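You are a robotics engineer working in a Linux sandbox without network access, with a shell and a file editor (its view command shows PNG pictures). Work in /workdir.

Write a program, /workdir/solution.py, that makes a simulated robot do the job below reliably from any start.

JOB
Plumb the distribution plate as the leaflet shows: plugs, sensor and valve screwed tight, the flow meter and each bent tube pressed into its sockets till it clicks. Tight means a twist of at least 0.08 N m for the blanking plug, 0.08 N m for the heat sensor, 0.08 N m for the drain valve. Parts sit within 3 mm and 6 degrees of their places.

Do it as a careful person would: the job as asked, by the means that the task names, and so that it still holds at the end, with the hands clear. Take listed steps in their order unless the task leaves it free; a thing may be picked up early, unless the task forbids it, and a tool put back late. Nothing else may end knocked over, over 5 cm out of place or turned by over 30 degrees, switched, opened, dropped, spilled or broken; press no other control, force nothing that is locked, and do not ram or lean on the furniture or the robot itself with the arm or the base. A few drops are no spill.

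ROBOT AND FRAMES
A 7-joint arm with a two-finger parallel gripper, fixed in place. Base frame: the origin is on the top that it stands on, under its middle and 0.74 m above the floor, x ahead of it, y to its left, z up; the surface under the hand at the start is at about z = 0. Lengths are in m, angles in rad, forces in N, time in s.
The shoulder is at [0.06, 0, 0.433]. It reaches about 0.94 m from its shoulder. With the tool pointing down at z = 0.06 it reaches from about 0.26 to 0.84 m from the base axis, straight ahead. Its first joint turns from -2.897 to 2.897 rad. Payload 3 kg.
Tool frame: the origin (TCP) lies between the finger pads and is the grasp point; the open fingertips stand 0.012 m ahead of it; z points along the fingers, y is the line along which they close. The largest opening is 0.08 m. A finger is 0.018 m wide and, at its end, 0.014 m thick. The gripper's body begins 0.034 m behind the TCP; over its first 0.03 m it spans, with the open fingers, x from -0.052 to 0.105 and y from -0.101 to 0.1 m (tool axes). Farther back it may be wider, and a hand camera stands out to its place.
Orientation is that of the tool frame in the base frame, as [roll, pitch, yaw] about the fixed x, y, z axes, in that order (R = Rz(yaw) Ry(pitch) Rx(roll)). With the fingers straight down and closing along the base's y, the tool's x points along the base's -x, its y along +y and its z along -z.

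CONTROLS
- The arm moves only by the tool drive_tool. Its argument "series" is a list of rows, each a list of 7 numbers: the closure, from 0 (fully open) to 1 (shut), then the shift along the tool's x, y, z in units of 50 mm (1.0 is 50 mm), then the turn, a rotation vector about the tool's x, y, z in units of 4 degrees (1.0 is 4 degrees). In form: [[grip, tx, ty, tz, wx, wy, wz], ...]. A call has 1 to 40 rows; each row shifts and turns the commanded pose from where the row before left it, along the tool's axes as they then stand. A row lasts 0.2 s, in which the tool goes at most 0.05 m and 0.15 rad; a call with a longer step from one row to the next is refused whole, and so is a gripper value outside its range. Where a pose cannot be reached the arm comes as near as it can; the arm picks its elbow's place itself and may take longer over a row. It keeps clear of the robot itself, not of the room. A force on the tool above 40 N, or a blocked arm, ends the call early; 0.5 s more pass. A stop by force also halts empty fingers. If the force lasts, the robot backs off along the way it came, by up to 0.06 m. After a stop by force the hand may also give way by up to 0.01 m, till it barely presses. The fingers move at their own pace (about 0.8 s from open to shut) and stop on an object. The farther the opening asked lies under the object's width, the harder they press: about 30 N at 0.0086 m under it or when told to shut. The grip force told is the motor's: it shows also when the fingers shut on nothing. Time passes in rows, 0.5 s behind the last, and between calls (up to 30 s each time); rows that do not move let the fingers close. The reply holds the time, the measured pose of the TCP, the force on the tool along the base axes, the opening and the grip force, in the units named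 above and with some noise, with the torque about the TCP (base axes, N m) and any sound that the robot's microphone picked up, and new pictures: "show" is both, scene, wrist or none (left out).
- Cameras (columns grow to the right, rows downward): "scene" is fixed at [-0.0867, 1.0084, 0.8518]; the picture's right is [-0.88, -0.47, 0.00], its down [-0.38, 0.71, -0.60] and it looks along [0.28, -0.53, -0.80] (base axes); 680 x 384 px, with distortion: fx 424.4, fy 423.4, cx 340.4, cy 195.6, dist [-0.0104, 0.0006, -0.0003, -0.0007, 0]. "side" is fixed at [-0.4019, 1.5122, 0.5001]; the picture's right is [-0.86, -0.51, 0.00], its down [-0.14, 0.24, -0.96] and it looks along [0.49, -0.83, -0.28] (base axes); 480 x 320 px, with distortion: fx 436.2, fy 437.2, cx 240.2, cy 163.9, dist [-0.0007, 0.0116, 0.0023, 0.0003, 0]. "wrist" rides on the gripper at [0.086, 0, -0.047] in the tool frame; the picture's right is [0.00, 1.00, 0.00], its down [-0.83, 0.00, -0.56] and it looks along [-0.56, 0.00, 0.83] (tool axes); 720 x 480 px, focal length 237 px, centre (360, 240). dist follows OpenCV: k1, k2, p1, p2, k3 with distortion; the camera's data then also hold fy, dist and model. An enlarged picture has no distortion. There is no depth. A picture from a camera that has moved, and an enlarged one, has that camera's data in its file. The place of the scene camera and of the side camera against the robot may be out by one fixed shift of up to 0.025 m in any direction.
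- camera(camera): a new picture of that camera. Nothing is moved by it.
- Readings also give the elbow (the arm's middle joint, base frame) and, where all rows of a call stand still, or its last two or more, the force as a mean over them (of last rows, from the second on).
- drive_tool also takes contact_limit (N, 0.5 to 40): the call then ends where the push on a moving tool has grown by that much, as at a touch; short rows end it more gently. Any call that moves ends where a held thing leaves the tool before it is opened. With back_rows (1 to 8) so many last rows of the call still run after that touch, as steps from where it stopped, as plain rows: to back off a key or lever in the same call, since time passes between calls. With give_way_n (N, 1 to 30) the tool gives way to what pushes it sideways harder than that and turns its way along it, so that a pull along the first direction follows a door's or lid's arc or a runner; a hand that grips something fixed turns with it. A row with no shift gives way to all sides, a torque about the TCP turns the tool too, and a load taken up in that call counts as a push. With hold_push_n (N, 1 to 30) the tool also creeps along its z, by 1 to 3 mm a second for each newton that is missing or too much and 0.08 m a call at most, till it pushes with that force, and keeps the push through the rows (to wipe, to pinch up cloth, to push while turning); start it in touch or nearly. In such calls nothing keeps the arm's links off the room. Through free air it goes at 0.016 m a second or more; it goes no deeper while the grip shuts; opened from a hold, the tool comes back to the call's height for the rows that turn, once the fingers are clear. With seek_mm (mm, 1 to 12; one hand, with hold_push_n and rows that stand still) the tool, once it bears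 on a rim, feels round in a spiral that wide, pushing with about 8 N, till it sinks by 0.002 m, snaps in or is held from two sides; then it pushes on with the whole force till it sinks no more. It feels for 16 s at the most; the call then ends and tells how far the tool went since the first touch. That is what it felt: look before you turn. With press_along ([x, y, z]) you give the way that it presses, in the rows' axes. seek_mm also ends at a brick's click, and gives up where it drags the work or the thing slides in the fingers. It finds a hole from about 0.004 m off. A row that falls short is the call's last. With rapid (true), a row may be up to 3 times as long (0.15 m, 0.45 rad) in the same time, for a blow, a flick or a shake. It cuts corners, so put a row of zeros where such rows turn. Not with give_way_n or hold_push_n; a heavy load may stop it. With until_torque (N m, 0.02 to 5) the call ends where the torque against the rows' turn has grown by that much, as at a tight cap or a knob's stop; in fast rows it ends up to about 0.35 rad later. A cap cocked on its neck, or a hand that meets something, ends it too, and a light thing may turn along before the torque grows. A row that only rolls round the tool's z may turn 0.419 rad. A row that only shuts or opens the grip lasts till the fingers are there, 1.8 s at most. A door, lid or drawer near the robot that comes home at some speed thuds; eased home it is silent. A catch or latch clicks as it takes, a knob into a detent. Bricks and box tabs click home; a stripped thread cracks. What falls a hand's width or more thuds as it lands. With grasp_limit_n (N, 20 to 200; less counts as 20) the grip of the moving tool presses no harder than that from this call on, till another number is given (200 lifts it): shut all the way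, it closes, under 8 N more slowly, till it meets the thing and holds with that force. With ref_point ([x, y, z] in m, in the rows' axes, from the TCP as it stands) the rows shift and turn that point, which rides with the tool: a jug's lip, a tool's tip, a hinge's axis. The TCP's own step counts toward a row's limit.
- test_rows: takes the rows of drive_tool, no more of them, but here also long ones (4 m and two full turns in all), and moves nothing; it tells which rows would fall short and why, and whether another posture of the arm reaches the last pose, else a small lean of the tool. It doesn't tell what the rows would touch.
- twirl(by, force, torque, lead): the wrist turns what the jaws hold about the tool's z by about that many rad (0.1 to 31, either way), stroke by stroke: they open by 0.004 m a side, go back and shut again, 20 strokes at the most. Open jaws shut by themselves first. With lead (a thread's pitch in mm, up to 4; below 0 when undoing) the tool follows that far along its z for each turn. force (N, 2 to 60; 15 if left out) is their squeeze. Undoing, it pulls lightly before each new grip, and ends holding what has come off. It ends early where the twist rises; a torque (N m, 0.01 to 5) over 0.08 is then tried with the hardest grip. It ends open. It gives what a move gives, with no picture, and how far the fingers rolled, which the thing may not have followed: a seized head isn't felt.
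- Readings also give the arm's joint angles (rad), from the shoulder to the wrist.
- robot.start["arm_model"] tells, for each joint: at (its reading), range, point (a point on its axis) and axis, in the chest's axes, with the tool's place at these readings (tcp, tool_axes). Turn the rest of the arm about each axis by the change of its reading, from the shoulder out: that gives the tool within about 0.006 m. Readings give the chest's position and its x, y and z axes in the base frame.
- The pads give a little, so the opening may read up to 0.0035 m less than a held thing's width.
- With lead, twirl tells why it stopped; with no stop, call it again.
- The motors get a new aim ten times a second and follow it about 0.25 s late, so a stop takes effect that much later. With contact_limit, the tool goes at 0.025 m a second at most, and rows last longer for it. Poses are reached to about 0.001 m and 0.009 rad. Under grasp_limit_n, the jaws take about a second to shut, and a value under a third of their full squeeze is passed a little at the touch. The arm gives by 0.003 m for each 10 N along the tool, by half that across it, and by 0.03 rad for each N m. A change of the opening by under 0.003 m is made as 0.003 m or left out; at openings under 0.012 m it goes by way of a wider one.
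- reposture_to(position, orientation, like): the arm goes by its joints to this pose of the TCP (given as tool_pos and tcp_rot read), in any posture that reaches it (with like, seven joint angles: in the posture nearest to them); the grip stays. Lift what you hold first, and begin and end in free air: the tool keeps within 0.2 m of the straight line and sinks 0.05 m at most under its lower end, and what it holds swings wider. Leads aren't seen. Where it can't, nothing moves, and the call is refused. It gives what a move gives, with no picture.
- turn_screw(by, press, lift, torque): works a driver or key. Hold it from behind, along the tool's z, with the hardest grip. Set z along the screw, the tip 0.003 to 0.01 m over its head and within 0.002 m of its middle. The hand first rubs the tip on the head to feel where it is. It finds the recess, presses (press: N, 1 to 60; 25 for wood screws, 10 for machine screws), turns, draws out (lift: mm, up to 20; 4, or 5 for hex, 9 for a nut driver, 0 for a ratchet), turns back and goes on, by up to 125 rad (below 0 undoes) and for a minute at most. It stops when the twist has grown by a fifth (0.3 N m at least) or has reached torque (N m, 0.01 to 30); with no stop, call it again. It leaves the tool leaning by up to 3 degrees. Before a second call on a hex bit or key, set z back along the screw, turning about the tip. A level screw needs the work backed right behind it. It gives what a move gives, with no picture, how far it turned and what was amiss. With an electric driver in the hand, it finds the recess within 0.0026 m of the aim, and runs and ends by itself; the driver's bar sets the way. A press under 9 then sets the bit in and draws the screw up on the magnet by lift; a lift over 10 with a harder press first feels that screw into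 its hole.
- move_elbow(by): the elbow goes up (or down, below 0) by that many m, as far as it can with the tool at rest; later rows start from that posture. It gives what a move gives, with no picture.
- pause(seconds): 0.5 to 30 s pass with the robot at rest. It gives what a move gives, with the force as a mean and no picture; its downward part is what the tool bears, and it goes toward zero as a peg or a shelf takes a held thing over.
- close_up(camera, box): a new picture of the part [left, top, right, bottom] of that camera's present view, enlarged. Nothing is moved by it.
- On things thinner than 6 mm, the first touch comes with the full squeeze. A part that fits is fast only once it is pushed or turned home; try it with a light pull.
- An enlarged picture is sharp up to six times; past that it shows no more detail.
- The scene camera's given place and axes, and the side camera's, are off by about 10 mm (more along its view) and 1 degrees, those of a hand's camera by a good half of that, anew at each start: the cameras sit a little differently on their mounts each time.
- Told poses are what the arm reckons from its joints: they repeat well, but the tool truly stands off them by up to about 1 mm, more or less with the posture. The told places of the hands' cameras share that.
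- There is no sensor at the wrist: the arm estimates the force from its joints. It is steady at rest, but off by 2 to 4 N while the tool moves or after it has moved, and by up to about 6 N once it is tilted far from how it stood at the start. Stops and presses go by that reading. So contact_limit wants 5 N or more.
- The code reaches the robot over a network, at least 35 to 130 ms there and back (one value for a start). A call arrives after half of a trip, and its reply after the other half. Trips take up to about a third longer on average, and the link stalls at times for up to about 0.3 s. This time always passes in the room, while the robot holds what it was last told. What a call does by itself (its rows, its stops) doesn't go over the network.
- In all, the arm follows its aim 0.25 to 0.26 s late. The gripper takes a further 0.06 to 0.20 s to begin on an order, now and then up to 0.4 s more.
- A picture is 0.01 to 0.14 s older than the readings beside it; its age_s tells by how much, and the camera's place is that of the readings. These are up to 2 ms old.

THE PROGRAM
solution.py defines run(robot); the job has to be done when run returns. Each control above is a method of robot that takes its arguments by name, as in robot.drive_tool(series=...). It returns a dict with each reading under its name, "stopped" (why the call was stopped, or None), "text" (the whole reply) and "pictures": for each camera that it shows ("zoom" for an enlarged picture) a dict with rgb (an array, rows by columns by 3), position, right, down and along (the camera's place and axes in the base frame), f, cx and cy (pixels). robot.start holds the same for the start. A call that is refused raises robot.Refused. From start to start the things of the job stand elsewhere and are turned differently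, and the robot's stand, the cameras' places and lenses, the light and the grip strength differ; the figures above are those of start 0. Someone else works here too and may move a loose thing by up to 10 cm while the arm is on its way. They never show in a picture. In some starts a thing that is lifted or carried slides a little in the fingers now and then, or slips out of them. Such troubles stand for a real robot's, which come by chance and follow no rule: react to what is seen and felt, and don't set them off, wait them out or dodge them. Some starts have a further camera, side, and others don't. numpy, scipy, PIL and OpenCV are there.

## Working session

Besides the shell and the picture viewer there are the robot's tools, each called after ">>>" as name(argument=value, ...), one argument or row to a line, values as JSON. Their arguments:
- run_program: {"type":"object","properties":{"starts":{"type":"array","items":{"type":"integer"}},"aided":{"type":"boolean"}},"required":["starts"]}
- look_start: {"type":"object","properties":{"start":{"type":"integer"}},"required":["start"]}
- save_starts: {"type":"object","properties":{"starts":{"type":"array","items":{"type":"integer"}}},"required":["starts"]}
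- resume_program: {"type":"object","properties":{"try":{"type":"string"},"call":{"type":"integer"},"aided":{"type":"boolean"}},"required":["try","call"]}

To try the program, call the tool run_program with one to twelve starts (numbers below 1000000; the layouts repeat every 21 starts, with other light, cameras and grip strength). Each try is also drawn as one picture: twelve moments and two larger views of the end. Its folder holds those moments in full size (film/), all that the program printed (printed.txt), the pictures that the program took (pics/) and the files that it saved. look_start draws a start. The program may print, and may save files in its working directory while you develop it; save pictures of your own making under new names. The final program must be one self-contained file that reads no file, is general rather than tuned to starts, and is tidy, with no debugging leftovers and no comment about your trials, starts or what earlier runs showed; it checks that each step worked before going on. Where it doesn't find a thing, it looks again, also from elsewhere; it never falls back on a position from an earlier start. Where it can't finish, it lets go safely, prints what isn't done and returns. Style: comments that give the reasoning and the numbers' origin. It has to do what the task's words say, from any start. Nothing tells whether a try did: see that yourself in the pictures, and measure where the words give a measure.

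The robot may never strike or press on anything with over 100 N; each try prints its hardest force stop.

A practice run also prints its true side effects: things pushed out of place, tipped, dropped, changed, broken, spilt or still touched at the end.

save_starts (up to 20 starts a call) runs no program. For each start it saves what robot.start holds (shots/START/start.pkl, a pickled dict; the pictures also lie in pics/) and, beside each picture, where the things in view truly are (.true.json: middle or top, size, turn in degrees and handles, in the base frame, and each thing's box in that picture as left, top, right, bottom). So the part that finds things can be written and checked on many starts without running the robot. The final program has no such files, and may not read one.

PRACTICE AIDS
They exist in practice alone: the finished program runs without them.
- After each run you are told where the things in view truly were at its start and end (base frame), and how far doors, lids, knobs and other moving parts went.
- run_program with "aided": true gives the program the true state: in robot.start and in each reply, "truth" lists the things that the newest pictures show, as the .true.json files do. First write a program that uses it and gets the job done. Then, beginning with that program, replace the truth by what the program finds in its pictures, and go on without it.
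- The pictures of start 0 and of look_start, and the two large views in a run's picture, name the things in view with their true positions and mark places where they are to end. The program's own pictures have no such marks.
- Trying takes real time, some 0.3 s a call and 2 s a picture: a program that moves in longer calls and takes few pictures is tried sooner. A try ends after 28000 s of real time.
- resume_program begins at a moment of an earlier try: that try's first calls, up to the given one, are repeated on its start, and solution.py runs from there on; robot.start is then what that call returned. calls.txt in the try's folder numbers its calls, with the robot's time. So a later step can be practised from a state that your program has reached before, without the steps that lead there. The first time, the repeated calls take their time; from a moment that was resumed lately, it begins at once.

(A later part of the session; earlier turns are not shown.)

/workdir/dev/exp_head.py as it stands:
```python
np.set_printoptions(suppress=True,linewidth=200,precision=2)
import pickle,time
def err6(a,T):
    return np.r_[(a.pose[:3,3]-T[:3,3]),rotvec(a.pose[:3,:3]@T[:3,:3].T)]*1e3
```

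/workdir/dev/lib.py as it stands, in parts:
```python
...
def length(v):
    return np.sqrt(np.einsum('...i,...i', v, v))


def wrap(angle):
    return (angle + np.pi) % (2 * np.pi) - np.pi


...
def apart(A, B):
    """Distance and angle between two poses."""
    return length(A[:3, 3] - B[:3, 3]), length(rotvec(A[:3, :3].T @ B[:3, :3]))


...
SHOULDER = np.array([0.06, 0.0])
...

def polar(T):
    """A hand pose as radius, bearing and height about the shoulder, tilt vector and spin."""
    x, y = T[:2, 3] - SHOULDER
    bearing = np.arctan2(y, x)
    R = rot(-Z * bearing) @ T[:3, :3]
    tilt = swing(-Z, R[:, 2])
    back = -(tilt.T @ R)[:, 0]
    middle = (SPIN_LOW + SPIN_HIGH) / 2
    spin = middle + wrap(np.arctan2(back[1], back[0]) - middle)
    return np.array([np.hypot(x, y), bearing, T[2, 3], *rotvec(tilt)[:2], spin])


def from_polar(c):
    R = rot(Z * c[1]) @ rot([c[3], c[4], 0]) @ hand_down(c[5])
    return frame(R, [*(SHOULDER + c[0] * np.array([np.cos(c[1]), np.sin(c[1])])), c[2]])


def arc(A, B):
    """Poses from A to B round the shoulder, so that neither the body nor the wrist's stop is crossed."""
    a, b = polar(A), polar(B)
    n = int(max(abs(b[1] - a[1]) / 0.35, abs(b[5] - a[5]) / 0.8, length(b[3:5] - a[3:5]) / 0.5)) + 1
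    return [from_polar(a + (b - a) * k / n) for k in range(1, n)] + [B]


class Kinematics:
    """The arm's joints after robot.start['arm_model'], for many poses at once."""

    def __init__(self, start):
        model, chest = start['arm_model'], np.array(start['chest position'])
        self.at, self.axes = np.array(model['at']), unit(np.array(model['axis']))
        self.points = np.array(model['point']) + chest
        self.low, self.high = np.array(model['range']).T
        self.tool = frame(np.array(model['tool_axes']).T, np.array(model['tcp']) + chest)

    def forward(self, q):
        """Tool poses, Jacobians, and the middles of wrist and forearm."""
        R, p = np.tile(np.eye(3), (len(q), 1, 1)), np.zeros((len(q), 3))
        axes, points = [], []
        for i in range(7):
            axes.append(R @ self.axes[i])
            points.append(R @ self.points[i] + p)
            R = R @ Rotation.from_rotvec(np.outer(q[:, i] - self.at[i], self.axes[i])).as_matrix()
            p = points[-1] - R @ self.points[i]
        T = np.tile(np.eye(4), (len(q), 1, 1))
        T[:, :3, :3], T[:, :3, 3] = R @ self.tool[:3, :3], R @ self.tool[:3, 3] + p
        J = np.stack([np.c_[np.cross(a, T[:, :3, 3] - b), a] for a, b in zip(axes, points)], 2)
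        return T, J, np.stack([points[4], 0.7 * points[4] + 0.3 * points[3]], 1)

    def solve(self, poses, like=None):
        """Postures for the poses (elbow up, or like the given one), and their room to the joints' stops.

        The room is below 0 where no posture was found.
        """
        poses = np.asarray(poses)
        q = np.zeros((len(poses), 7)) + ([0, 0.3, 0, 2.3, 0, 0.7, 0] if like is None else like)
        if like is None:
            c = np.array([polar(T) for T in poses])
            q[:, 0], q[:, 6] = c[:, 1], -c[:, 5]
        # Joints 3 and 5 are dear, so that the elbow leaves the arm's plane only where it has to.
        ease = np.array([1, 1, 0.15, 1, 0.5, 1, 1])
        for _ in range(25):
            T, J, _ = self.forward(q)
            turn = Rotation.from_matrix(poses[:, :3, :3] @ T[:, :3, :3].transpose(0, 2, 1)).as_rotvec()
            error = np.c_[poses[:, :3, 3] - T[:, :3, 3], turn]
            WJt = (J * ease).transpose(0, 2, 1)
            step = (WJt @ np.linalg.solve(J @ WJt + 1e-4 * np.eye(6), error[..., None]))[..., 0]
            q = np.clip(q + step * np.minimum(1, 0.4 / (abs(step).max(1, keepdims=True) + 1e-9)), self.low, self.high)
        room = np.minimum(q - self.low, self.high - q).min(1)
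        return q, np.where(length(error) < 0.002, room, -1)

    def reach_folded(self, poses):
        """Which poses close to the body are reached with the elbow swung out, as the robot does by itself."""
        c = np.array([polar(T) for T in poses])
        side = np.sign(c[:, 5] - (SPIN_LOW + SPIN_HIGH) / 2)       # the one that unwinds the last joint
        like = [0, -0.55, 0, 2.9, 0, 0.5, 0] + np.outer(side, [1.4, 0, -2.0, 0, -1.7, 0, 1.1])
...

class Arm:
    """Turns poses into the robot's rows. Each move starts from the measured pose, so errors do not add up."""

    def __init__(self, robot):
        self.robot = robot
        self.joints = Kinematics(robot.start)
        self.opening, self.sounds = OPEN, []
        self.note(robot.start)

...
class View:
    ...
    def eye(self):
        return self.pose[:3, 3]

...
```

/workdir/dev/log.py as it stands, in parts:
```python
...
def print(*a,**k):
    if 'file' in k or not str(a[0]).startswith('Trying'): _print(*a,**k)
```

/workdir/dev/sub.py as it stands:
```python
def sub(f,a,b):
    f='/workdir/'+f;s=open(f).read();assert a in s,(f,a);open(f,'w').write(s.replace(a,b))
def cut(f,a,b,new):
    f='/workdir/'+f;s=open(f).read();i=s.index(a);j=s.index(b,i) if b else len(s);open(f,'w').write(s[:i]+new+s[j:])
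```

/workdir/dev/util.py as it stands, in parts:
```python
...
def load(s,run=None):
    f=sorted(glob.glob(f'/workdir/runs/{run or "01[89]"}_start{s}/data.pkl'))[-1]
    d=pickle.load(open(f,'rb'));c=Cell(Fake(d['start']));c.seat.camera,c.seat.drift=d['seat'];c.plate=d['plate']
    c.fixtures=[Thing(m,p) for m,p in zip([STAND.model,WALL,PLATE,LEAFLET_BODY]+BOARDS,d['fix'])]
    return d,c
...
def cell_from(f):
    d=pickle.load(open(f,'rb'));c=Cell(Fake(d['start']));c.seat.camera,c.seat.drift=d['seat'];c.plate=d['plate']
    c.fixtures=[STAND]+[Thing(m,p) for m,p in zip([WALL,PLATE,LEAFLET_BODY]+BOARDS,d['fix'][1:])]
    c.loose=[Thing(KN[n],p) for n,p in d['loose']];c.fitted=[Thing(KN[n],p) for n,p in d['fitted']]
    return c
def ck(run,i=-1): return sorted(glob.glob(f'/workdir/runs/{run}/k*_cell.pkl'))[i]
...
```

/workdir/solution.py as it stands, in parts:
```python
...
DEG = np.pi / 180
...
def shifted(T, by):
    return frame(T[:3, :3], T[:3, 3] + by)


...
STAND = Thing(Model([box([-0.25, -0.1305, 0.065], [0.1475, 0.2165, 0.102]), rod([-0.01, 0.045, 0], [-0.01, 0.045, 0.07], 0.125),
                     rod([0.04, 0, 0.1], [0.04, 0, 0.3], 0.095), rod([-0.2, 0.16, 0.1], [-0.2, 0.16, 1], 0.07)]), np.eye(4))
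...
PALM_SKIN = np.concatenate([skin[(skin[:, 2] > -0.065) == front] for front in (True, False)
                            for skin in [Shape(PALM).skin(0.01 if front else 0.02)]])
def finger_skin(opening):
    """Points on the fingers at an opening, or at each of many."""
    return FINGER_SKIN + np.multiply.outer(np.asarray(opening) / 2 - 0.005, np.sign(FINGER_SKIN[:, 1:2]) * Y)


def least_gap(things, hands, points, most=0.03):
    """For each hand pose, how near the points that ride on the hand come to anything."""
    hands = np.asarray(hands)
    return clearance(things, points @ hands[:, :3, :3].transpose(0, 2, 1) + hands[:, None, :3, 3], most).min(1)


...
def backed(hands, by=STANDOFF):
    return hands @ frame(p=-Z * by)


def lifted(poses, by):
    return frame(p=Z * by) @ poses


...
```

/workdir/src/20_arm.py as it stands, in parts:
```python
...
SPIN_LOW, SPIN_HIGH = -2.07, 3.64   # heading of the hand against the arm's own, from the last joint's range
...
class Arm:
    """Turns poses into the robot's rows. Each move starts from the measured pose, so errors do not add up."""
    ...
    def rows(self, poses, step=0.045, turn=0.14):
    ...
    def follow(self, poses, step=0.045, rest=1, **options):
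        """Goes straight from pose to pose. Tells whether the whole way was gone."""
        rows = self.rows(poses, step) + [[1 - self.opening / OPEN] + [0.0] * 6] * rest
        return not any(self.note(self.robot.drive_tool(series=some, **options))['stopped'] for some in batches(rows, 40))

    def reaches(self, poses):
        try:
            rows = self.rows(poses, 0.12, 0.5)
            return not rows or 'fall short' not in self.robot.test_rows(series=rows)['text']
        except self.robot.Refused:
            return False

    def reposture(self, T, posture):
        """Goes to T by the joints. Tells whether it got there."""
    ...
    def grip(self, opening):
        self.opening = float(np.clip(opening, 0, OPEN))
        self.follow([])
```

```bash
cd /workdir; cat dev/util.py; cat dev/q1.py; cat dev/q3.py; grep -h "body" runs/030_*/log.txt | cut -c1-500 | head -12
```

```text
from lib import *
import pickle,time,glob,json,sys
np.set_printoptions(suppress=True,linewidth=200,precision=2)
def unpack(p,seat=Seat()):
    return View({**p,'rgb':cv2.imdecode(p['rgb'],1)},seat.place(p['hand']),p['hand'],p.get('opening',0.08))
def save(name,ims,cols,sc=1):
    h=max(x.shape[0] for x in ims);w=max(x.shape[1] for x in ims);b=[]
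    for x in ims:
        if x.ndim==2: x=np.dstack([x]*3)
        y=np.zeros((h,w,3),np.uint8);y[:x.shape[0],:x.shape[1]]=np.clip(x,0,255)
        b.append(y if sc==1 else cv2.resize(y,None,fx=sc,fy=sc,interpolation=cv2.INTER_AREA if sc<1 else cv2.INTER_CUBIC))
    while len(b)%cols: b.append(np.zeros_like(b[0]))
    cv2.imwrite('/workdir/pics/'+name+'.png',np.vstack([np.hstack(b[i:i+cols]) for i in range(0,len(b),cols)])[...,::-1])
def draw(view,model,T,im=None,col=(255,0,255),hidden=None,sc=1):
    im=(view.rgb.copy() if sc==1 else cv2.resize(view.rgb,None,fx=sc,fy=sc,interpolation=cv2.INTER_CUBIC)) if im is None else im
    p,t,w=model.contour(put(inv(T),view.eye))
    if hidden is not None and len(p):
        k=~hidden(put(T,p),view);p,t=p[k],t[k]
    for a,b in zip(view.pixels(put(T,p-t*.0004)),view.pixels(put(T,p+t*.0004))):
        if abs(a).max()<5000 and abs(b).max()<5000: cv2.line(im,tuple((((a+.5)*sc-.5)*16).astype(int).tolist()),tuple((((b+.5)*sc-.5)*16).astype(int).tolist()),col,1,cv2.LINE_AA,4)
    return im
def nohide(p,v): return np.zeros(len(p),bool)
def kind_of(t):
    return [k for k in KINDS if k.name==t['name'].replace('bent ','')][0]
def true_pose(t):
    k=kind_of(t);H=[T for kk,T in STEPS if kk is k][0]
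    R=rot(Z*t['yaw']*DEG)@H[:3,:3]
    return frame(R,[*t['centre'][:2],t['foot_top_z'][0]])
def crop(v,k,T,size=240,hidden=None,txt=''):
    c=v.pixels(put(T,k.middle));h=max(20,length(k.shape.high-k.middle)*1.35*v.f/put(inv(v.pose),put(T,k.middle))[2]);z=size/2/h
    M=np.array([[z,0,size/2-z*c[0]],[0,z,size/2-z*c[1]]])
    w=View(dict(rgb=cv2.warpAffine(v.rgb,M,(size,size),flags=cv2.INTER_CUBIC),f=v.f*z,cx=0,cy=0),v.pose,v.hand,v.opening);w.centre=M@[*v.centre,1]
    im=draw(w,k,T,hidden=hidden);cv2.putText(im,txt,(2,14),0,.5,(255,255,0),1);return im
def bestviews(V,k,T):
    p=put(T,k.middle)
    return sorted([v for v in V if v.shows(v.pixels(p),15)],key=lambda v:length(v.eye-p))
class Fake:
    class Refused(Exception): pass
    def __init__(s,start): s.start=start
def load(s,run=None):
    f=sorted(glob.glob(f'/workdir/runs/{run or "01[89]"}_start{s}/data.pkl'))[-1]
    d=pickle.load(open(f,'rb'));c=Cell(Fake(d['start']));c.seat.camera,c.seat.drift=d['seat'];c.plate=d['plate']
    c.fixtures=[Thing(m,p) for m,p in zip([STAND.model,WALL,PLATE,LEAFLET_BODY]+BOARDS,d['fix'])]
    return d,c
STARTS=[s for s in range(21,42) if glob.glob(f'/workdir/runs/01[89]_start{s}/data.pkl')]
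def error(k,T,truth):
    tr=[t for t in truth if kind_of(t) is k]
    def cen(T):
        H=[P for kk,P in STEPS if kk is k][0][:3,:3];s=k.skin@H.T;return put(T,((s.min(0)+s.max(0))/2)@H)
    return min((length(cen(T)-t['centre'])*1e3,abs(lean(T)/DEG-t['tilt'])) for t in tr)
def pmap(f,xs):
    import multiprocessing as mp
    cv2.setNumThreads(1)
    with mp.Pool(2) as p:
        for r in p.imap(f,xs): yield r
KN={k.name:k for k in KINDS}
def cell_from(f):
    d=pickle.load(open(f,'rb'));c=Cell(Fake(d['start']));c.seat.camera,c.seat.drift=d['seat'];c.plate=d['plate']
    c.fixtures=[STAND]+[Thing(m,p) for m,p in zip([WALL,PLATE,LEAFLET_BODY]+BOARDS,d['fix'][1:])]
    c.loose=[Thing(KN[n],p) for n,p in d['loose']];c.fitted=[Thing(KN[n],p) for n,p in d['fitted']]
    return c
def ck(run,i=-1): return sorted(glob.glob(f'/workdir/runs/{run}/k*_cell.pkl'))[i]
FIX=['stand','wall','plate','leaflet','b0','b1','b2']
def names(c): return dict(zip(map(id,c.fixtures),FIX))|{id(t):t.model.name for t in c.loose+c.fitted}
def run_survey(run):
    """The cell, survey views and layout truth of a logged try."""
    D=f'/workdir/runs/{run}/';s=int(run.split('start')[1])
    key='/workdir/cache/%s.pkl'%'_'.join('%.4f'%x for x in json.load(open(D+'pics/000_scene.json'))['position'])
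    c=cell_from(key);c.loose=[];V=[]
    for f in sorted(glob.glob(D+'pics/*_zoom.json')):
        j=json.load(open(f))
        if abs(j['f']-354.9)>1 or abs(j['cy']-360)>1:
            if len(V)>12 and length(np.array(j['position'])[2:])<.5: break
            continue
        R=Rotation.from_matrix(np.c_[j['right'],j['down'],j['along']]).as_matrix();hand=frame(R,j['position'])@inv(CAMERA)
        V.append(View({**j,'rgb':cv2.imread(f[:-4]+'png')[...,::-1].copy()},c.seat.place(hand),hand,0.08))
    return c,V[1:17],TRUTH[s%21]
try: TRUTH=pickle.load(open('/workdir/dev/truths.pkl','rb'))
except OSError:
    TRUTH={}
    for s in range(21,42):
        f=sorted(glob.glob(f'/workdir/runs/01[89]_start{s}/data.pkl'))
        if f: TRUTH[s%21]=pickle.load(open(f[-1],'rb'))['truth']
    pickle.dump(TRUTH,open('/workdir/dev/truths.pkl','wb'))
import os;os.environ['OMP_NUM_THREADS']=os.environ['OPENBLAS_NUM_THREADS']='1'
from util import *
A=pickle.load(open('close_e,plug.pkl','rb'))
for f in 'close_meter,or.pkl','close_meter,se.pkl':
    B=pickle.load(open(f,'rb'));keys={(r[0],r[1]) for r in B}
    A=[r for r in A if (r[0],r[1]) not in keys]+B
def world(s):
    d,c=load(s)
    c.loose=[Thing([k for k in KINDS if k.name==r[1]][0],r[6] if r[5] else true_pose(r[7])) for r in A if r[0]==s]
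    for t in d['truth']:
        k=kind_of(t)
        if not any(p.model is k and length(put(p.pose,k.middle)-t['centre'])<.04 for p in c.loose): c.loose.append(Thing(k,true_pose(t)))
    return c
def settle(kind,pose):
    r=max(kind.rests,key=lambda rest: rest[2, :3] @ pose[2, :3]);return on_table(kind,pose @ frame(swing(r[2, :3], pose[2, :3])))
def say(m,part):
    if not m: return '-'
    h=part.pose@m.turn@m.grip.hand;e=m.goal@m.grip.hand
    return '%.2f t%d/%d'%(m.cost,tilt(h)/DEG,tilt(e)/DEG)+(' lean%d'%(lean(m.goal)/DEG) if lean(m.goal)>.1 else '')+(' rough' if m.grip.rough else '')+''.join(' !'+b.model.name[:6] for b in m.blockers)
def one(s):
    c=world(s);o=[];t0=time.time()
    for kind,place in STEPS:
        t=time.time();part=[p for p in c.loose if p.model is kind][0];g=Grips(kind);P=c.plate@place
        m=plan_fitting(c,part,g,P);p=plan_parking(c,part,g,(m.cost-.3) if m else 8)
        if not m or m.cost>.7 or p or time.time()-t>4: o.append('%s(%d) %s'%(kind.name.split()[kind.screwed or kind is METER],lean(part.pose)/DEG,say(m,part))+(' P '+say(p,part) if p else '')+(' %ds'%(time.time()-t) if time.time()-t>4 else ''))
        c.loose.remove(part);c.fitted.append(Thing(kind,P))
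    return '%d %ds | '%(s,time.time()-t0)+' | '.join(o)
if __name__=='__main__':
  for r in pmap(one,list(map(int,sys.argv[1:])) or STARTS): print(r,flush=True)
from q1 import *
import lib
lib.locate=lambda c,p:None
def nm(k): return k.name.split()[k.screwed or k is METER]
def one(s):
    c=world(s);o=[];t0=time.time();n=0
    for kind,place in STEPS:
        if not any(p.model is kind for p in c.loose): o.append('NO '+kind.name);continue
        t=time.time();part=min([p for p in c.loose if p.model is kind],key=lambda p:lean(p.pose));P=c.plate@place;l=[]
        for it in range(7):
            m=first_move(c,part,lambda *a:plan_step(*a,P))
            if not m: l.append('FAIL');break
            p=m.part;last=p is part and in_its_holes(kind,m.goal,P)
            l.append(('BOLD ' if c.caution<1 else '')+('' if p is part else nm(p.model)+':')+say(m,p));p.pose=m.goal if last else settle(p.model,m.goal);n+=1
            if last: break
        if len(l)>1 or l==['FAIL'] or m.cost>.8: o.append(nm(kind)+' '+' > '.join(l)+(' %ds'%(time.time()-t) if time.time()-t>15 else ''))
        c.loose.remove(part);c.fitted.append(Thing(kind,P))
    return '%d %ds n%d | '%(s,time.time()-t0,n)+' | '.join(o)
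for r in pmap(one,list(map(int,sys.argv[1:])) or STARTS): print(r,flush=True)
 826  824    SHORT 323 6 would fall short: row 1 (row 1: the arm would meet the robot's body; short by 0.043 m and 0.0 rad; another posture of the arm reaches the last pose)
 827  824    SHORT 324 6 would fall short: row 1 (row 1: the arm would meet the robot's body; short by 0.064 m and 0.0 rad; another posture of the arm reaches the last pose)
 828  824    SHORT 325 6 would fall short: row 1 (row 1: the arm would meet the robot's body; short by 0.083 m and 0.0 rad; another posture of the arm reaches the last pose)
 828  824    SHORT 326 6 would fall short: row 1 (row 1: the arm would meet the robot's body; short by 0.103 m and 0.0 rad; another posture of the arm reaches the last pose)
 829  824    SHORT 327 8 would fall short: row 1, 2 (row 1: the arm would meet the robot's body; short by 0.062 m and 0.0 rad; another posture of the arm reaches the last pose)
 830  824    SHORT 328 9 would fall short: row 1, 2 (row 1: the arm would meet the robot's body; short by 0.072 m and 0.0 rad; another posture of the arm reaches the last pose)
1028 1006    SHORT 391 2 would fall short: row 1 (row 1: the arm would meet the robot's body; short by 0.032 m and 0.0 rad; another posture of the arm reaches the last pose)
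 725  760    SHORT 262 13 would fall short: row 12 (row 12: the arm would meet the robot's body; short by 0.017 m and 0.0 rad; another posture of the arm reaches the last pose)
```

```bash
cd /workdir; cp -r src /tmp/src_030; mkdir -p dev/keep; cp -r src dev/keep/src_030; cat dev/sub.py; cat > /tmp/ed.py <<'EOF'
from sub import *
f='20_arm.py'
cut(f,'def arc(A, B):','class Kinematics:','')
cut(f,'    def forward(self, q):','class Arm:','''    def forward(self, q):
        """Tool poses, Jacobians, and the middles of flange, wrist and forearm."""
        R, p = np.tile(np.eye(3), (len(q), 1, 1)), np.zeros((len(q), 3))
        axes, points = [], []
        for i in range(7):
            axes.append(R @ self.axes[i])
            points.append(R @ self.points[i] + p)
            R = R @ Rotation.from_rotvec(np.outer(q[:, i] - self.at[i], self.axes[i])).as_matrix()
            p = points[-1] - R @ self.points[i]
        T = np.tile(np.eye(4), (len(q), 1, 1))
        T[:, :3, :3], T[:, :3, 3] = R @ self.tool[:3, :3], R @ self.tool[:3, 3] + p
        J = np.stack([np.c_[np.cross(a, T[:, :3, 3] - b), a] for a, b in zip(axes, points)], 2)
        return T, J, np.stack([points[6], points[4], 0.7 * points[4] + 0.3 * points[3]], 1)

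    def seeds(self, poses, elbow):
        """Rough postures for the poses, with the elbow as in one of ELBOWS."""
        c = np.array([polar(T) for T in poses])
        q = elbow + np.outer(c[:, 1], np.eye(7)[0])
        middle = (self.low[6] + self.high[6]) / 2
        q[:, 6] = middle + wrap(q[:, 6] - c[:, 5] - middle)
        return q

    def solve(self, poses, like):
        """Postures for the poses, near the given ones, and their room to the joints' stops (-1 where there is none)."""
        poses, q = np.asarray(poses), np.zeros((len(poses), 7)) + like
        # Joints 3 and 5 are dear, so that the elbow leaves the arm's plane only where it has to.
        ease = np.array([1, 1, 0.15, 1, 0.5, 1, 1])
        for k in range(30):
            T, J, _ = self.forward(q)
            turn = Rotation.from_matrix(poses[:, :3, :3] @ T[:, :3, :3].transpose(0, 2, 1)).as_rotvec()
            error = np.c_[poses[:, :3, 3] - T[:, :3, 3], turn][..., None]
            # The arm's spare freedom takes the joints away from their stops.
            wish = (k < 25) * (np.clip(q, self.low + AT_EASE, self.high - AT_EASE) - q)[..., None] * 2
            WJt = (J * ease).transpose(0, 2, 1)
            step = (wish + WJt @ np.linalg.solve(J @ WJt + 1e-4 * np.eye(6), error - J @ wish))[..., 0]
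            q = np.clip(q + step * np.minimum(1, 0.4 / (abs(step).max(1, keepdims=True) + 1e-9)), self.low, self.high)
        room = np.minimum(q - self.low, self.high - q).min(1)
        return q, np.where(length(error[..., 0]) < 0.002, room, -1)


''')
sub(f,'''

def polar(T):''','''AT_EASE = 0.15                      # a joint's room to its stop that is enough for any small move
# Postures for a hand straight ahead: the elbow up, or swung to a side, which lets the hand come nearer to the body.
ELBOWS = np.array([[0, 0.3, 0, 2.3, 0, 0.7, 0], [1.4, -0.55, -2, 2.9, -1.7, 0.5, 1.1], [-1.4, -0.55, 2, 2.9, 1.7, 0.5, -1.1]])


def polar(T):''')
EOF
cd dev; PYTHONPATH=. python3 /tmp/ed.py; cd ..; cat src/*.py > dev/lib.py; cat > dev/k1.py <<'EOF'
from util import *
c=cell_from(ck('030_start52',0));K=c.arm.joints
print(K.points,K.axes,K.at,K.tool)
for r in (.19,.21,.23,.26,.3,.35,.45):
  for z in (.05,.12,.2,.3):
    T=[from_polar([r,0,z,0,0,.8])];o=[]
    for e in ELBOWS:
        q,room=K.solve(T,K.seeds(T,e));o.append('%5.2f %s'%(room[0],q[0].round(1)))
    print(r,z,*o)
EOF
cd dev; python3 k1.py
```

```text
def sub(f,a,b):
    f='/workdir/'+f;s=open(f).read();assert a in s,(f,a);open(f,'w').write(s.replace(a,b))
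def cut(f,a,b,new):
    f='/workdir/'+f;s=open(f).read();i=s.index(a);j=s.index(b,i) if b else len(s);open(f,'w').write(s[:i]+new+s[j:])
[[ 0.06  0.    0.43]
 [ 0.06  0.    0.43]
 [-0.01 -0.02  0.74]
 [ 0.07 -0.05  0.76]
 [ 0.38 -0.13  0.52]
 [ 0.38 -0.13  0.52]
 [ 0.46 -0.15  0.42]] [[ 0.    0.    1.  ]
 [-0.31  0.95  0.  ]
 [-0.21 -0.07  0.98]
 [ 0.35  0.93  0.14]
 [ 0.65 -0.13 -0.75]
 [ 0.2   0.98  0.  ]
 [ 0.    0.   -1.  ]] [ 0.31 -0.22 -0.68  2.6  -0.21  0.73 -0.2 ] [[-1.    0.    0.    0.46]
 [ 0.    1.    0.   -0.15]
 [ 0.    0.   -1.    0.32]
 [ 0.    0.    0.    1.  ]]Traceback (most recent call last):
  File "/tmp/ed.py", line 3, in <module>
    cut(f,'def arc(A, B):','class Kinematics:','')
    ~~~^^^^^^^^^^^^^^^^^^^^^^^^^^^^^^^^^^^^^^^^^^^
  File "/workdir/dev/sub.py", line 4, in cut
    f='/workdir/'+f;s=open(f).read();i=s.index(a);j=s.index(b,i) if b else len(s);open(f,'w').write(s[:i]+new+s[j:])
                      ~~~~^^^
FileNotFoundError: [Errno 2] No such file or directory: '/workdir/20_arm.py'
Traceback (most recent call last):
  File "/workdir/dev/k1.py", line 7, in <module>
    for e in ELBOWS:
             ^^^^^^
NameError: name 'ELBOWS' is not defined
```

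```bash
cd /workdir; sed -i "s#f='20_arm.py'#f='src/20_arm.py'#" /tmp/ed.py; cd dev; PYTHONPATH=. python3 /tmp/ed.py; cd ..; cat src/*.py > dev/lib.py; cd dev; python3 k1.py | tail -28
```

```text
0.19 0.05 -1.00 [-0.   0.7 -0.   3.  -0.  -0.6 -0.8]  0.13 [ 1.5 -1.  -2.4  2.9 -2.3  0.8  0.5]  0.13 [-1.5 -1.   2.4  2.9  2.3  0.8 -2.1]
0.19 0.12 -1.00 [ 0.   0.1 -0.   3.   0.  -0.3 -0.8]  0.01 [ 1.6 -0.5 -2.2  3.  -2.   0.4  0.5]  0.01 [-1.6 -0.5  2.2  3.   2.   0.4 -2.1]
0.19 0.2 -1.00 [-0.  -1.7 -0.   3.  -0.   1.4 -0.8] -1.00 [ 2.9  1.2 -1.9  3.   1.4  1.1 -1.3] -1.00 [-2.9  1.2  1.9  3.  -1.4  1.1 -0.3]
0.19 0.3 -1.00 [-0.  -1.6 -0.   3.  -0.   1.4 -0.8] -1.00 [ 2.7  1.6 -2.2  3.   0.9  1.5 -1.3] -1.00 [-2.7  1.6  2.2  3.  -0.9  1.5 -0.3]
0.21 0.05 -1.00 [-0.   0.7 -0.   3.  -0.  -0.6 -0.8]  0.16 [ 1.5 -1.1 -2.3  2.9 -2.2  0.9  0.4]  0.16 [-1.5 -1.1  2.3  2.9  2.2  0.9 -2. ]
0.21 0.12 -1.00 [ 0.   0.2 -0.   3.  -0.  -0.3 -0.8]  0.05 [ 1.5 -0.5 -2.1  3.  -1.9  0.5  0.5]  0.05 [-1.5 -0.5  2.1  3.   1.9  0.5 -2.1]
0.21 0.2 -1.00 [-0.  -1.7 -0.   3.  -0.   1.4 -0.8] -1.00 [ 2.8  0.8 -2.2  3.   1.1  0.7 -1.4] -1.00 [-2.8  0.8  2.2  3.  -1.1  0.7 -0.2]
0.21 0.3 -1.00 [-0.  -1.2 -0.   3.  -0.   1.1 -0.8] -1.00 [ 2.7  1.3 -2.4  3.   0.8  1.3 -1.3] -1.00 [-2.7  1.3  2.4  3.  -0.8  1.3 -0.3]
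0.23 0.05  0.04 [-0.   0.7 -0.   3.  -0.  -0.5 -0.8]  0.20 [ 1.5 -1.1 -2.3  2.8 -2.1  0.9  0.4]  0.20 [-1.5 -1.1  2.3  2.8  2.1  0.9 -2. ]
0.23 0.12 -1.00 [ 0.   0.2 -0.   3.  -0.  -0.2 -0.8]  0.08 [ 1.5 -0.6 -2.1  3.  -1.8  0.5  0.4]  0.08 [-1.5 -0.6  2.1  3.   1.8  0.5 -2. ]
0.23 0.2 -1.00 [-0.  -0.6 -0.   3.  -0.   0.4 -0.8] -1.00 [ 2.7  0.5 -2.3  3.   0.9  0.5 -1.3] -1.00 [-2.7  0.5  2.3  3.  -0.9  0.5 -0.3]
0.23 0.3 -1.00 [-0.  -1.  -0.   3.  -0.   0.9 -0.8] -1.00 [ 2.7  1.1 -2.5  3.   0.7  1.1 -1.3] -1.00 [-2.7  1.1  2.5  3.  -0.7  1.1 -0.3]
0.26 0.05  0.10 [-0.   0.6 -0.   2.9 -0.  -0.4 -0.8]  0.27 [ 1.6 -1.1 -2.3  2.8 -2.1  0.9  0.4]  0.27 [-1.6 -1.1  2.3  2.8  2.1  0.9 -2. ]
0.26 0.12 -1.00 [ 0.   0.2 -0.   3.  -0.  -0.2 -0.8]  0.14 [ 1.5 -0.7 -2.1  2.9 -1.8  0.6  0.3]  0.14 [-1.5 -0.7  2.1  2.9  1.8  0.6 -1.9]
0.26 0.2 -1.00 [-0.  -0.3 -0.   3.  -0.   0.3 -0.8]  0.00 [ 1.  -0.7 -1.4  3.  -1.3  0.7  0. ]  0.00 [-1.  -0.7  1.4  3.   1.3  0.7 -1.6]
0.26 0.3 -1.00 [-0.  -0.8 -0.   3.  -0.   0.8 -0.8]  0.02 [ 0.9 -1.3 -1.1  3.  -1.1  1.4 -0. ] -1.00 [-2.7  0.9  2.6  3.  -0.6  0.9 -0.4]
0.3 0.05  0.19 [-0.   0.6 -0.   2.8 -0.  -0.3 -0.8]  0.36 [ 1.6 -1.1 -2.2  2.7 -2.   0.9  0.4]  0.36 [-1.6 -1.1  2.2  2.7  2.   0.9 -2. ]
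0.3 0.12  0.08 [ 0.   0.3 -0.   3.  -0.  -0.1 -0.8]  0.24 [ 1.6 -0.8 -2.   2.8 -1.7  0.7  0.3]  0.24 [-1.6 -0.8  2.   2.8  1.7  0.7 -1.9]
0.3 0.2  0.00 [-0.  -0.1 -0.   3.  -0.   0.3 -0.8]  0.09 [ 1.1 -0.5 -1.4  2.9 -1.1  0.5 -0.1]  0.09 [-1.1 -0.5  1.4  2.9  1.1  0.5 -1.5]
0.3 0.3  0.04 [-0.  -0.6 -0.   3.  -0.   0.7 -0.8]  0.13 [ 1.  -1.1 -1.2  2.9 -1.1  1.2 -0. ]  0.13 [-1.  -1.1  1.2  2.9  1.1  1.2 -1.6]
0.35 0.05  0.32 [-0.   0.6 -0.   2.7 -0.  -0.2 -0.8]  0.48 [ 1.7 -1.1 -2.2  2.6 -1.9  0.9  0.3]  0.48 [-1.7 -1.1  2.2  2.6  1.9  0.9 -1.9]
0.35 0.12  0.22 [ 0.   0.3 -0.   2.8 -0.   0.  -0.8]  0.37 [ 1.7 -0.8 -2.   2.7 -1.6  0.7  0.2]  0.37 [-1.7 -0.8  2.   2.7  1.6  0.7 -1.8]
0.35 0.2  0.16 [-0.  -0.  -0.   2.9 -0.   0.3 -0.8]  0.22 [ 1.4 -0.4 -1.6  2.8 -0.9  0.5 -0.2]  0.22 [-1.4 -0.4  1.6  2.8  0.9  0.5 -1.4]
0.35 0.3  0.18 [-0.  -0.4 -0.   2.9 -0.   0.7 -0.8]  0.27 [ 1.1 -0.9 -1.2  2.8 -1.   1.1 -0.1]  0.27 [-1.1 -0.9  1.2  2.8  1.   1.1 -1.5]
0.45 0.05  0.60 [-0.   0.6 -0.   2.4 -0.   0.1 -0.8]  0.52 [ 1.9 -1.2 -2.2  2.3 -1.7  0.9  0.2]  0.52 [-1.9 -1.2  2.2  2.3  1.7  0.9 -1.8]
0.45 0.12  0.52 [-0.   0.4 -0.   2.5 -0.   0.2 -0.8]  0.65 [ 1.9 -1.  -2.1  2.4 -1.4  0.8  0.1]  0.65 [-1.9 -1.   2.1  2.4  1.4  0.8 -1.7]
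0.45 0.2  0.47 [-0.   0.2 -0.   2.6 -0.   0.4 -0.8]  0.56 [ 1.8 -0.7 -1.9  2.5 -1.1  0.7 -0.1]  0.56 [-1.8 -0.7  1.9  2.5  1.1  0.7 -1.5]
0.45 0.3  0.49 [-0.  -0.1 -0.   2.5 -0.   0.7 -0.8]  0.54 [ 1.4 -0.5 -1.5  2.5 -0.7  0.9 -0.3]  0.54 [-1.4 -0.5  1.4  2.5  0.7  0.9 -1.3]
```

```bash
cd /workdir; cat > /tmp/ed.py <<'EOF'
from sub import *
f='src/20_arm.py'
sub(f,"(np.clip(q, self.low + AT_EASE, self.high - AT_EASE) - q)[..., None] * 2","((np.clip(q, self.low + AT_EASE, self.high - AT_EASE) - q) * ease)[..., None]")
EOF
cd dev; PYTHONPATH=. python3 /tmp/ed.py; cd ..; cat > dev/e_kin.py <<'EOF'
def run(robot):
    arm=Arm(robot);K=arm.joints;rng=np.random.default_rng(int(abs(robot.start['tool_pos'][0])*1e4));out=[]
    b0=polar(arm.pose)[1];b=b0-np.sign(b0)*1.7
    arm.grip(0.03);pts=np.r_[PALM_SKIN,finger_skin(0.03)]
    def solve(T,e):
        q,r=K.solve([T],K.seeds([T],e));return q[0],r[0]
    T=from_polar([.45,b0,.42,0,0,.8]);arm.reposture(T,solve(T,ELBOWS[0])[0])
    T=from_polar([.45,b,.42,0,0,.8]);arm.reposture(T,solve(T,ELBOWS[0])[0])
    robot.camera(camera='wrist')
    while len(out)<260:
        t=rng.uniform(0,65)*DEG*(rng.random()<.8);a=rng.uniform(0,2*np.pi)
        c=[rng.uniform(.17,.4),b,rng.uniform(.13,.3) if rng.random()<.3 else rng.uniform(.03,.13),t*np.cos(a),t*np.sin(a),rng.uniform(SPIN_LOW,SPIN_HIGH)]
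        T=from_polar(c);e=rng.integers(3);q,room=solve(T,ELBOWS[e])
        if not 0<room<.35: continue
        H=from_polar([c[0]+.12,b,c[2]+.06,*c[3:]]);qh,rh=K.solve([H],q)
        if rh[0]<.02 or least_gap([STAND],[T,H],pts).min()<.015: continue
        U=shifted(H,Z*.1);qu,ru=K.solve([U],qh[0])
        if ru[0]<0: continue
        ok=[arm.reposture(U,qu[0])]
        if ok[0]:
            du=arm.posture-qu[0];ok.append(arm.reposture(T,q))
            rec=dict(c=c,e=e,q=q,room=room,ok=ok,du=du,got=arm.posture,pose=arm.pose,T=T)
            if ok[1]:
                rec['tests']=[robot.test_rows(series=arm.rows([G],.02))['text'] for G in (lifted(T,.03),lifted(T,-.02),backed(T,.04),backed(T,-.02))]
                if arm.reaches([lifted(T,.02)]):
                    arm.follow([lifted(T,.02),T],.01);rec['after']=arm.posture
                arm.reposture(U,qu[0])
            else:
                try: robot.reposture_to(position=T[:3,3].tolist(),orientation=Rotation.from_matrix(T[:3,:3]).as_euler('xyz').tolist(),like=q.tolist())
                except robot.Refused as x: rec['why']=str(x)
            out.append(rec)
        else: out.append(dict(c=c,e=e,ok=ok))
        pickle.dump(dict(out=out,start={k:v for k,v in robot.start.items() if k!='pictures'}),open('kin.pkl','wb'))
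EOF
cat src/*.py dev/exp_head.py dev/e_kin.py > solution.py; python3 -m py_compile solution.py; python3 - <<'EOF'
import json,glob
for s in (0,52,46):
    f=glob.glob(f'/workdir/runs/*start{s}/pics/000_scene.png');print(s,f[-1:])
EOF
```

```text
0 ['/workdir/runs/005_start0/pics/000_scene.png']
52 ['/workdir/runs/029_start52/pics/000_scene.png']
46 ['/workdir/runs/030_start46/pics/000_scene.png']
```

View /workdir/start0/pics/000_scene.png

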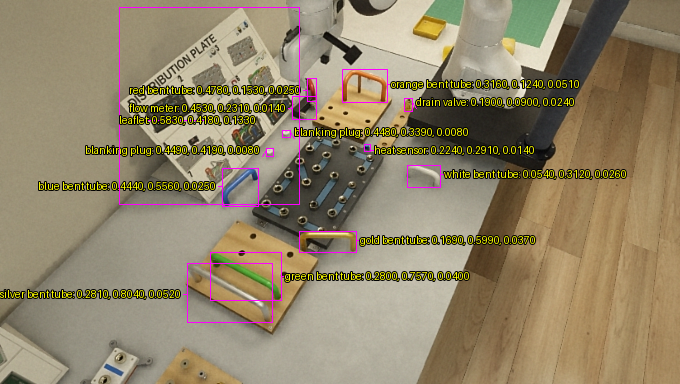

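```bash
cd /workdir; sed -i 's/b=b0-np.sign(b0)\*1.7/b=-0.55/' dev/e_kin.py; cat src/*.py dev/exp_head.py dev/e_kin.py > solution.py
```

```text
(no output)
```

>>> run_program(
  starts=[0],
)

```text
start 0: the program ran to its end; ended at 2389 s after 2153 calls; force stops 1, the hardest at 40 N; side effects: none; picture: runs/031_start0/film.png
truly, at the start (base frame, m): blanking plug middle [0.449, 0.419, 0.008], turned -161.0 degrees; blanking plug middle [0.448, 0.339, 0.008], turned -145.0 degrees; blanking plug middle [0.352, 0.007, 0.008], turned 16.0 degrees; heat sensor middle [0.224, 0.291, 0.014], turned 17.0 degrees; drain valve middle [0.19, 0.09, 0.024], turned 90.0 degrees; flow meter middle [0.453, 0.231, 0.014], turned 86.0 degrees; red bent tube middle [0.478, 0.153, 0.025], turned -45.0 degrees; white bent tube middle [0.054, 0.312, 0.026], turned 137.0 degrees; blue bent tube middle [0.444, 0.556, 0.025], turned -9.0 degrees; gold bent tube middle [0.169, 0.599, 0.037], turned 1.0 degrees; green bent tube middle [0.28, 0.757, 0.04], turned -18.0 degrees; orange bent tube middle [0.316, 0.124, 0.051], turned -90.0 degrees; silver bent tube middle [0.281, 0.804, 0.052], turned 34.0 degrees; leaflet middle [0.583, 0.418, 0.133], turned -90.0 degrees
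truly, at the end (base frame, m): blanking plug middle [0.449, 0.419, 0.008], turned -161.0 degrees; blanking plug middle [0.448, 0.339, 0.008], turned -145.0 degrees; heat sensor middle [0.224, 0.291, 0.014], turned 17.0 degrees; drain valve middle [0.19, 0.09, 0.024], turned 90.0 degrees; flow meter middle [0.453, 0.231, 0.014], turned 86.0 degrees; red bent tube middle [0.478, 0.153, 0.025], turned -45.0 degrees; white bent tube middle [0.054, 0.312, 0.026], turned 137.0 degrees; blue bent tube middle [0.444, 0.556, 0.025], turned -9.0 degrees; gold bent tube middle [0.169, 0.599, 0.037], turned 1.0 degrees; green bent tube middle [0.28, 0.757, 0.04], turned -18.0 degrees; orange bent tube middle [0.315, 0.125, 0.051], turned -90.0 degrees; silver bent tube middle [0.281, 0.804, 0.052], turned 34.0 degrees; drip towel middle [0.07, -0.277, 0.02], its own corners [[0.011, -0.249, 0.001], [0.044, -0.363, 0.001], [0.113, -0.371, 0.001], [0.166, -0.162, 0.002]], 29% lying open
```

```bash
cd /workdir; cat src/*.py > dev/lib.py; cat > dev/k2.py <<'EOF'
from util import *
from collections import Counter
d=pickle.load(open('/workdir/runs/031_start0/kin.pkl','rb'));O=d['out'];K=Kinematics(d['start'])
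print(Counter((r['e'],tuple(r['ok'])) for r in O))
G=[r for r in O if r['ok']==[True,True]]
dq=np.array([abs(r['got']-r['q']).max() for r in G]);print('dq',np.percentile(dq,[50,75,90,95,100]))
du=np.array([abs(r['du']).max() for r in O if 'du' in r]);print('du',np.percentile(du,[50,75,90,95,100]))
da=np.array([abs(r['after']-r['got']).max() for r in G if 'after' in r]);print('after',np.percentile(da,[50,75,90,95,100]))
print('pose',np.percentile([apart(r['pose'],r['T']) for r in G],[50,90,100],axis=0)*1e3)
print(Counter(r.get('why','')[:150] for r in O))
for r in sorted(G,key=lambda r:-abs(r['got']-r['q']).max())[:8]: print(np.array(r['c']),r['e'],'%.2f'%r['room'],r['q'],r['got'])
def w(q):
    m=K.forward(q[None])[2][0];return np.r_[length(m[:,:2]-SHOULDER),m[:2,2]]
print('refused')
for r in O:
    if r['ok']==[True,False]: print(np.array(r['c']),r['e'],'%.2f'%r['room'],w(r['q']),r.get('why','')[:60])
print('nearest ok')
for r in sorted(G,key=lambda r:w(r['got'])[:2].min())[:14]: print(np.array(r['c']),r['e'],'%.2f'%r['room'],w(r['got']),['body' in t for t in r['tests']])
EOF
cd dev; python3 k2.py
```

```text
Counter({(np.int64(0), (True, True)): 91, (np.int64(2), (True, True)): 86, (np.int64(1), (True, True)): 53, (np.int64(1), (True, False)): 24, (np.int64(1), (False,)): 3, (np.int64(2), (False,)): 1, (np.int64(0), (False,)): 1, (np.int64(2), (True, False)): 1})
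dq [0.02 0.04 0.06 0.07 0.17]
du [0.04 0.07 0.1  0.12 0.27]
after [0.01 0.02 0.05 0.12 1.64]
pose [[0.49 3.94]
 [0.79 6.08]
 [1.13 8.1 ]]
Counter({'': 236, 'it found no way there; nothing moved': 24})
[ 0.26 -0.55  0.1   0.    0.    0.28] 0 0.00 [-0.55  0.37 -0.    3.04 -0.   -0.27 -0.28] [-0.48  0.38 -0.12  3.03 -0.17 -0.26 -0.15]
[ 0.36 -0.55  0.2  -0.1   0.06  2.24] 0 0.23 [-0.53  0.02 -0.03  2.8  -0.25  0.39 -2.  ] [-0.38  0.02 -0.17  2.8  -0.24  0.39 -2.  ]
[ 0.31 -0.55  0.16 -0.79 -0.72  3.08] 2 0.15 [-1.75 -1.29  2.4   2.58  2.68 -0.18  1.93] [-1.75 -1.29  2.43  2.6   2.59 -0.17  2.05]
[ 0.33 -0.55  0.21 -0.45  0.2   0.18] 0 0.29 [-0.35  0.   -0.06  2.75 -0.61  0.77  0.48] [-0.45  0.    0.04  2.74 -0.61  0.77  0.49]
[ 0.31 -0.55  0.16  0.3  -0.21  0.7 ] 0 0.20 [-0.65  0.1   0.19  2.84  1.71  0.26 -2.3 ] [-0.56  0.1   0.09  2.84  1.71  0.27 -2.3 ]
[ 0.34 -0.55  0.09 -0.   -0.05 -1.66] 0 0.22 [-0.54  0.46 -0.01  2.81 -0.   -0.19  1.67] [-0.56  0.46  0.03  2.82  0.09 -0.2   1.59]
[ 0.26 -0.55  0.1  -0.65 -0.56  0.07] 2 0.28 [-1.75 -1.23  2.58  2.66  2.43 -0.02 -0.96] [-1.72 -1.24  2.6   2.68  2.36 -0.   -0.87]
[ 0.32 -0.55  0.13  0.21 -0.16  0.29] 0 0.34 [-0.98  0.32  0.54  2.7   1.94  0.03 -2.16] [-0.9   0.3   0.46  2.71  1.92  0.06 -2.12]
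refused
[ 0.27 -0.55  0.21  0.21 -0.55 -1.86] 1 0.04 [0.22 0.22 0.19 0.29 0.37] it found no way there; nothing moved
[ 0.23 -0.55  0.12 -0.   -0.    3.63] 1 0.07 [0.23 0.21 0.2  0.22 0.33] it found no way there; nothing moved
[ 0.28 -0.55  0.17  0.   -0.   -0.55] 1 0.08 [0.28 0.23 0.19 0.27 0.37] it found no way there; nothing moved
[ 0.25 -0.55  0.13  0.03  0.07  1.61] 1 0.11 [0.26 0.23 0.21 0.23 0.34] it found no way there; nothing moved
[ 0.25 -0.55  0.13  0.96 -0.58  0.72] 1 0.10 [0.22 0.23 0.25 0.17 0.14] it found no way there; nothing moved
[ 0.27 -0.55  0.11 -0.68 -0.86  0.19] 2 0.15 [0.21 0.18 0.19 0.15 0.12] 
[ 0.2  -0.55  0.08  0.    0.    0.8 ] 1 0.08 [0.2  0.19 0.19 0.18 0.29] it found no way there; nothing moved
[ 0.25 -0.55  0.13  0.21 -0.03  3.6 ] 1 0.11 [0.24 0.22 0.2  0.22 0.31] it found no way there; nothing moved
[ 0.26 -0.55  0.17 -0.    0.    2.33] 1 0.03 [0.26 0.21 0.18 0.27 0.38] it found no way there; nothing moved
[ 0.26 -0.55  0.25  0.11  0.06  3.27] 1 0.02 [0.27 0.22 0.17 0.35 0.46] it found no way there; nothing moved
[ 0.28 -0.55  0.17 -0.   -0.   -0.39] 1 0.10 [0.28 0.24 0.2  0.27 0.37] it found no way there; nothing moved
[ 0.19 -0.55  0.14 -0.07  0.51  2.01] 1 0.10 [0.24 0.23 0.2  0.23 0.36] it found no way there; nothing moved
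[ 0.27 -0.55  0.12 -0.32  0.01  0.31] 1 0.18 [0.27 0.26 0.23 0.22 0.35] it found no way there; nothing moved
[ 0.23 -0.55  0.15  0.1   0.01 -0.25] 1 0.02 [0.23 0.2  0.18 0.25 0.35] it found no way there; nothing moved
[ 0.21 -0.55  0.19  0.01  0.35 -0.89] 1 0.02 [0.24 0.22 0.17 0.28 0.41] it found no way there; nothing moved
[ 0.27 -0.55  0.11 -0.26 -0.16  0.67] 1 0.14 [0.26 0.24 0.22 0.21 0.33] it found no way there; nothing moved
[ 0.2  -0.55  0.09 -0.   -0.    1.18] 1 0.08 [0.2  0.19 0.19 0.19 0.29] it found no way there; nothing moved
[ 0.2  -0.55  0.11  0.45  0.35  0.8 ] 1 0.15 [0.23 0.22 0.21 0.2  0.3 ] it found no way there; nothing moved
[ 0.27 -0.55  0.1  -0.    0.   -1.09] 1 0.06 [0.27 0.23 0.2  0.2  0.3 ] it found no way there; nothing moved
[ 0.21 -0.55  0.04 -0.18  0.1  -2.02] 1 0.18 [0.22 0.21 0.21 0.14 0.26] it found no way there; nothing moved
[ 0.25 -0.55  0.11 -0.1   0.06  2.21] 1 0.16 [0.26 0.24 0.22 0.21 0.32] it found no way there; nothing moved
[ 0.27 -0.55  0.1  -0.8  -0.33 -0.59] 1 0.07 [0.25 0.2  0.17 0.17 0.29] it found no way there; nothing moved
[ 0.29 -0.55  0.14 -0.    0.    0.85] 1 0.19 [0.29 0.26 0.23 0.24 0.35] it found no way there; nothing moved
[ 0.32 -0.55  0.18 -0.    0.    1.9 ] 1 0.18 [0.32 0.27 0.22 0.28 0.39] it found no way there; nothing moved
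[ 0.24 -0.55  0.11 -0.54 -0.18  3.11] 1 0.08 [0.23 0.22 0.2  0.19 0.33] it found no way there; nothing moved
nearest ok
[ 0.23 -0.55  0.05 -0.13  0.02 -0.08] 0 0.07 [0.24 0.16 0.18 0.14 0.26] [False, False, False, False]
[ 0.25 -0.55  0.04 -0.    0.    1.8 ] 0 0.08 [0.25 0.16 0.19 0.14 0.24] [False, False, False, False]
[ 0.25 -0.55  0.05 -0.   -0.    2.06] 0 0.07 [0.25 0.16 0.19 0.15 0.26] [False, False, False, False]
[ 0.22 -0.55  0.12 -0.55 -0.17 -0.07] 2 0.08 [0.21 0.17 0.19 0.21 0.27] [False, False, False, False]
[ 0.25 -0.55  0.03  0.05  0.05 -0.07] 0 0.13 [0.25 0.17 0.2  0.13 0.24] [False, False, False, False]
[ 0.26 -0.55  0.07  0.   -0.   -1.11] 0 0.06 [0.26 0.17 0.19 0.17 0.28] [False, False, False, False]
[ 0.26 -0.55  0.1   0.    0.    0.28] 0 0.00 [0.26 0.17 0.18 0.2  0.31] [False, False, False, False]
[ 0.27 -0.55  0.06 -0.   -0.    3.32] 0 0.09 [0.27 0.18 0.2  0.16 0.27] [False, False, False, False]
[ 0.27 -0.55  0.06 -0.    0.    2.67] 0 0.10 [0.27 0.18 0.2  0.16 0.26] [False, False, False, False]
[ 0.27 -0.55  0.08  0.    0.   -0.29] 0 0.05 [0.27 0.18 0.19 0.18 0.29] [False, False, False, False]
[ 0.28 -0.55  0.05  0.   -0.    2.65] 0 0.15 [0.28 0.19 0.21 0.15 0.26] [False, False, False, False]
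[ 0.28 -0.55  0.03 -0.   -0.    2.94] 0 0.18 [0.28 0.19 0.21 0.13 0.24] [False, False, False, False]
[ 0.19 -0.55  0.06 -0.45  0.14  0.65] 2 0.20 [0.21 0.19 0.2  0.15 0.23] [False, False, False, False]
[ 0.28 -0.55  0.06 -0.    0.    2.65] 0 0.13 [0.28 0.19 0.21 0.16 0.26] [False, False, False, False]
```

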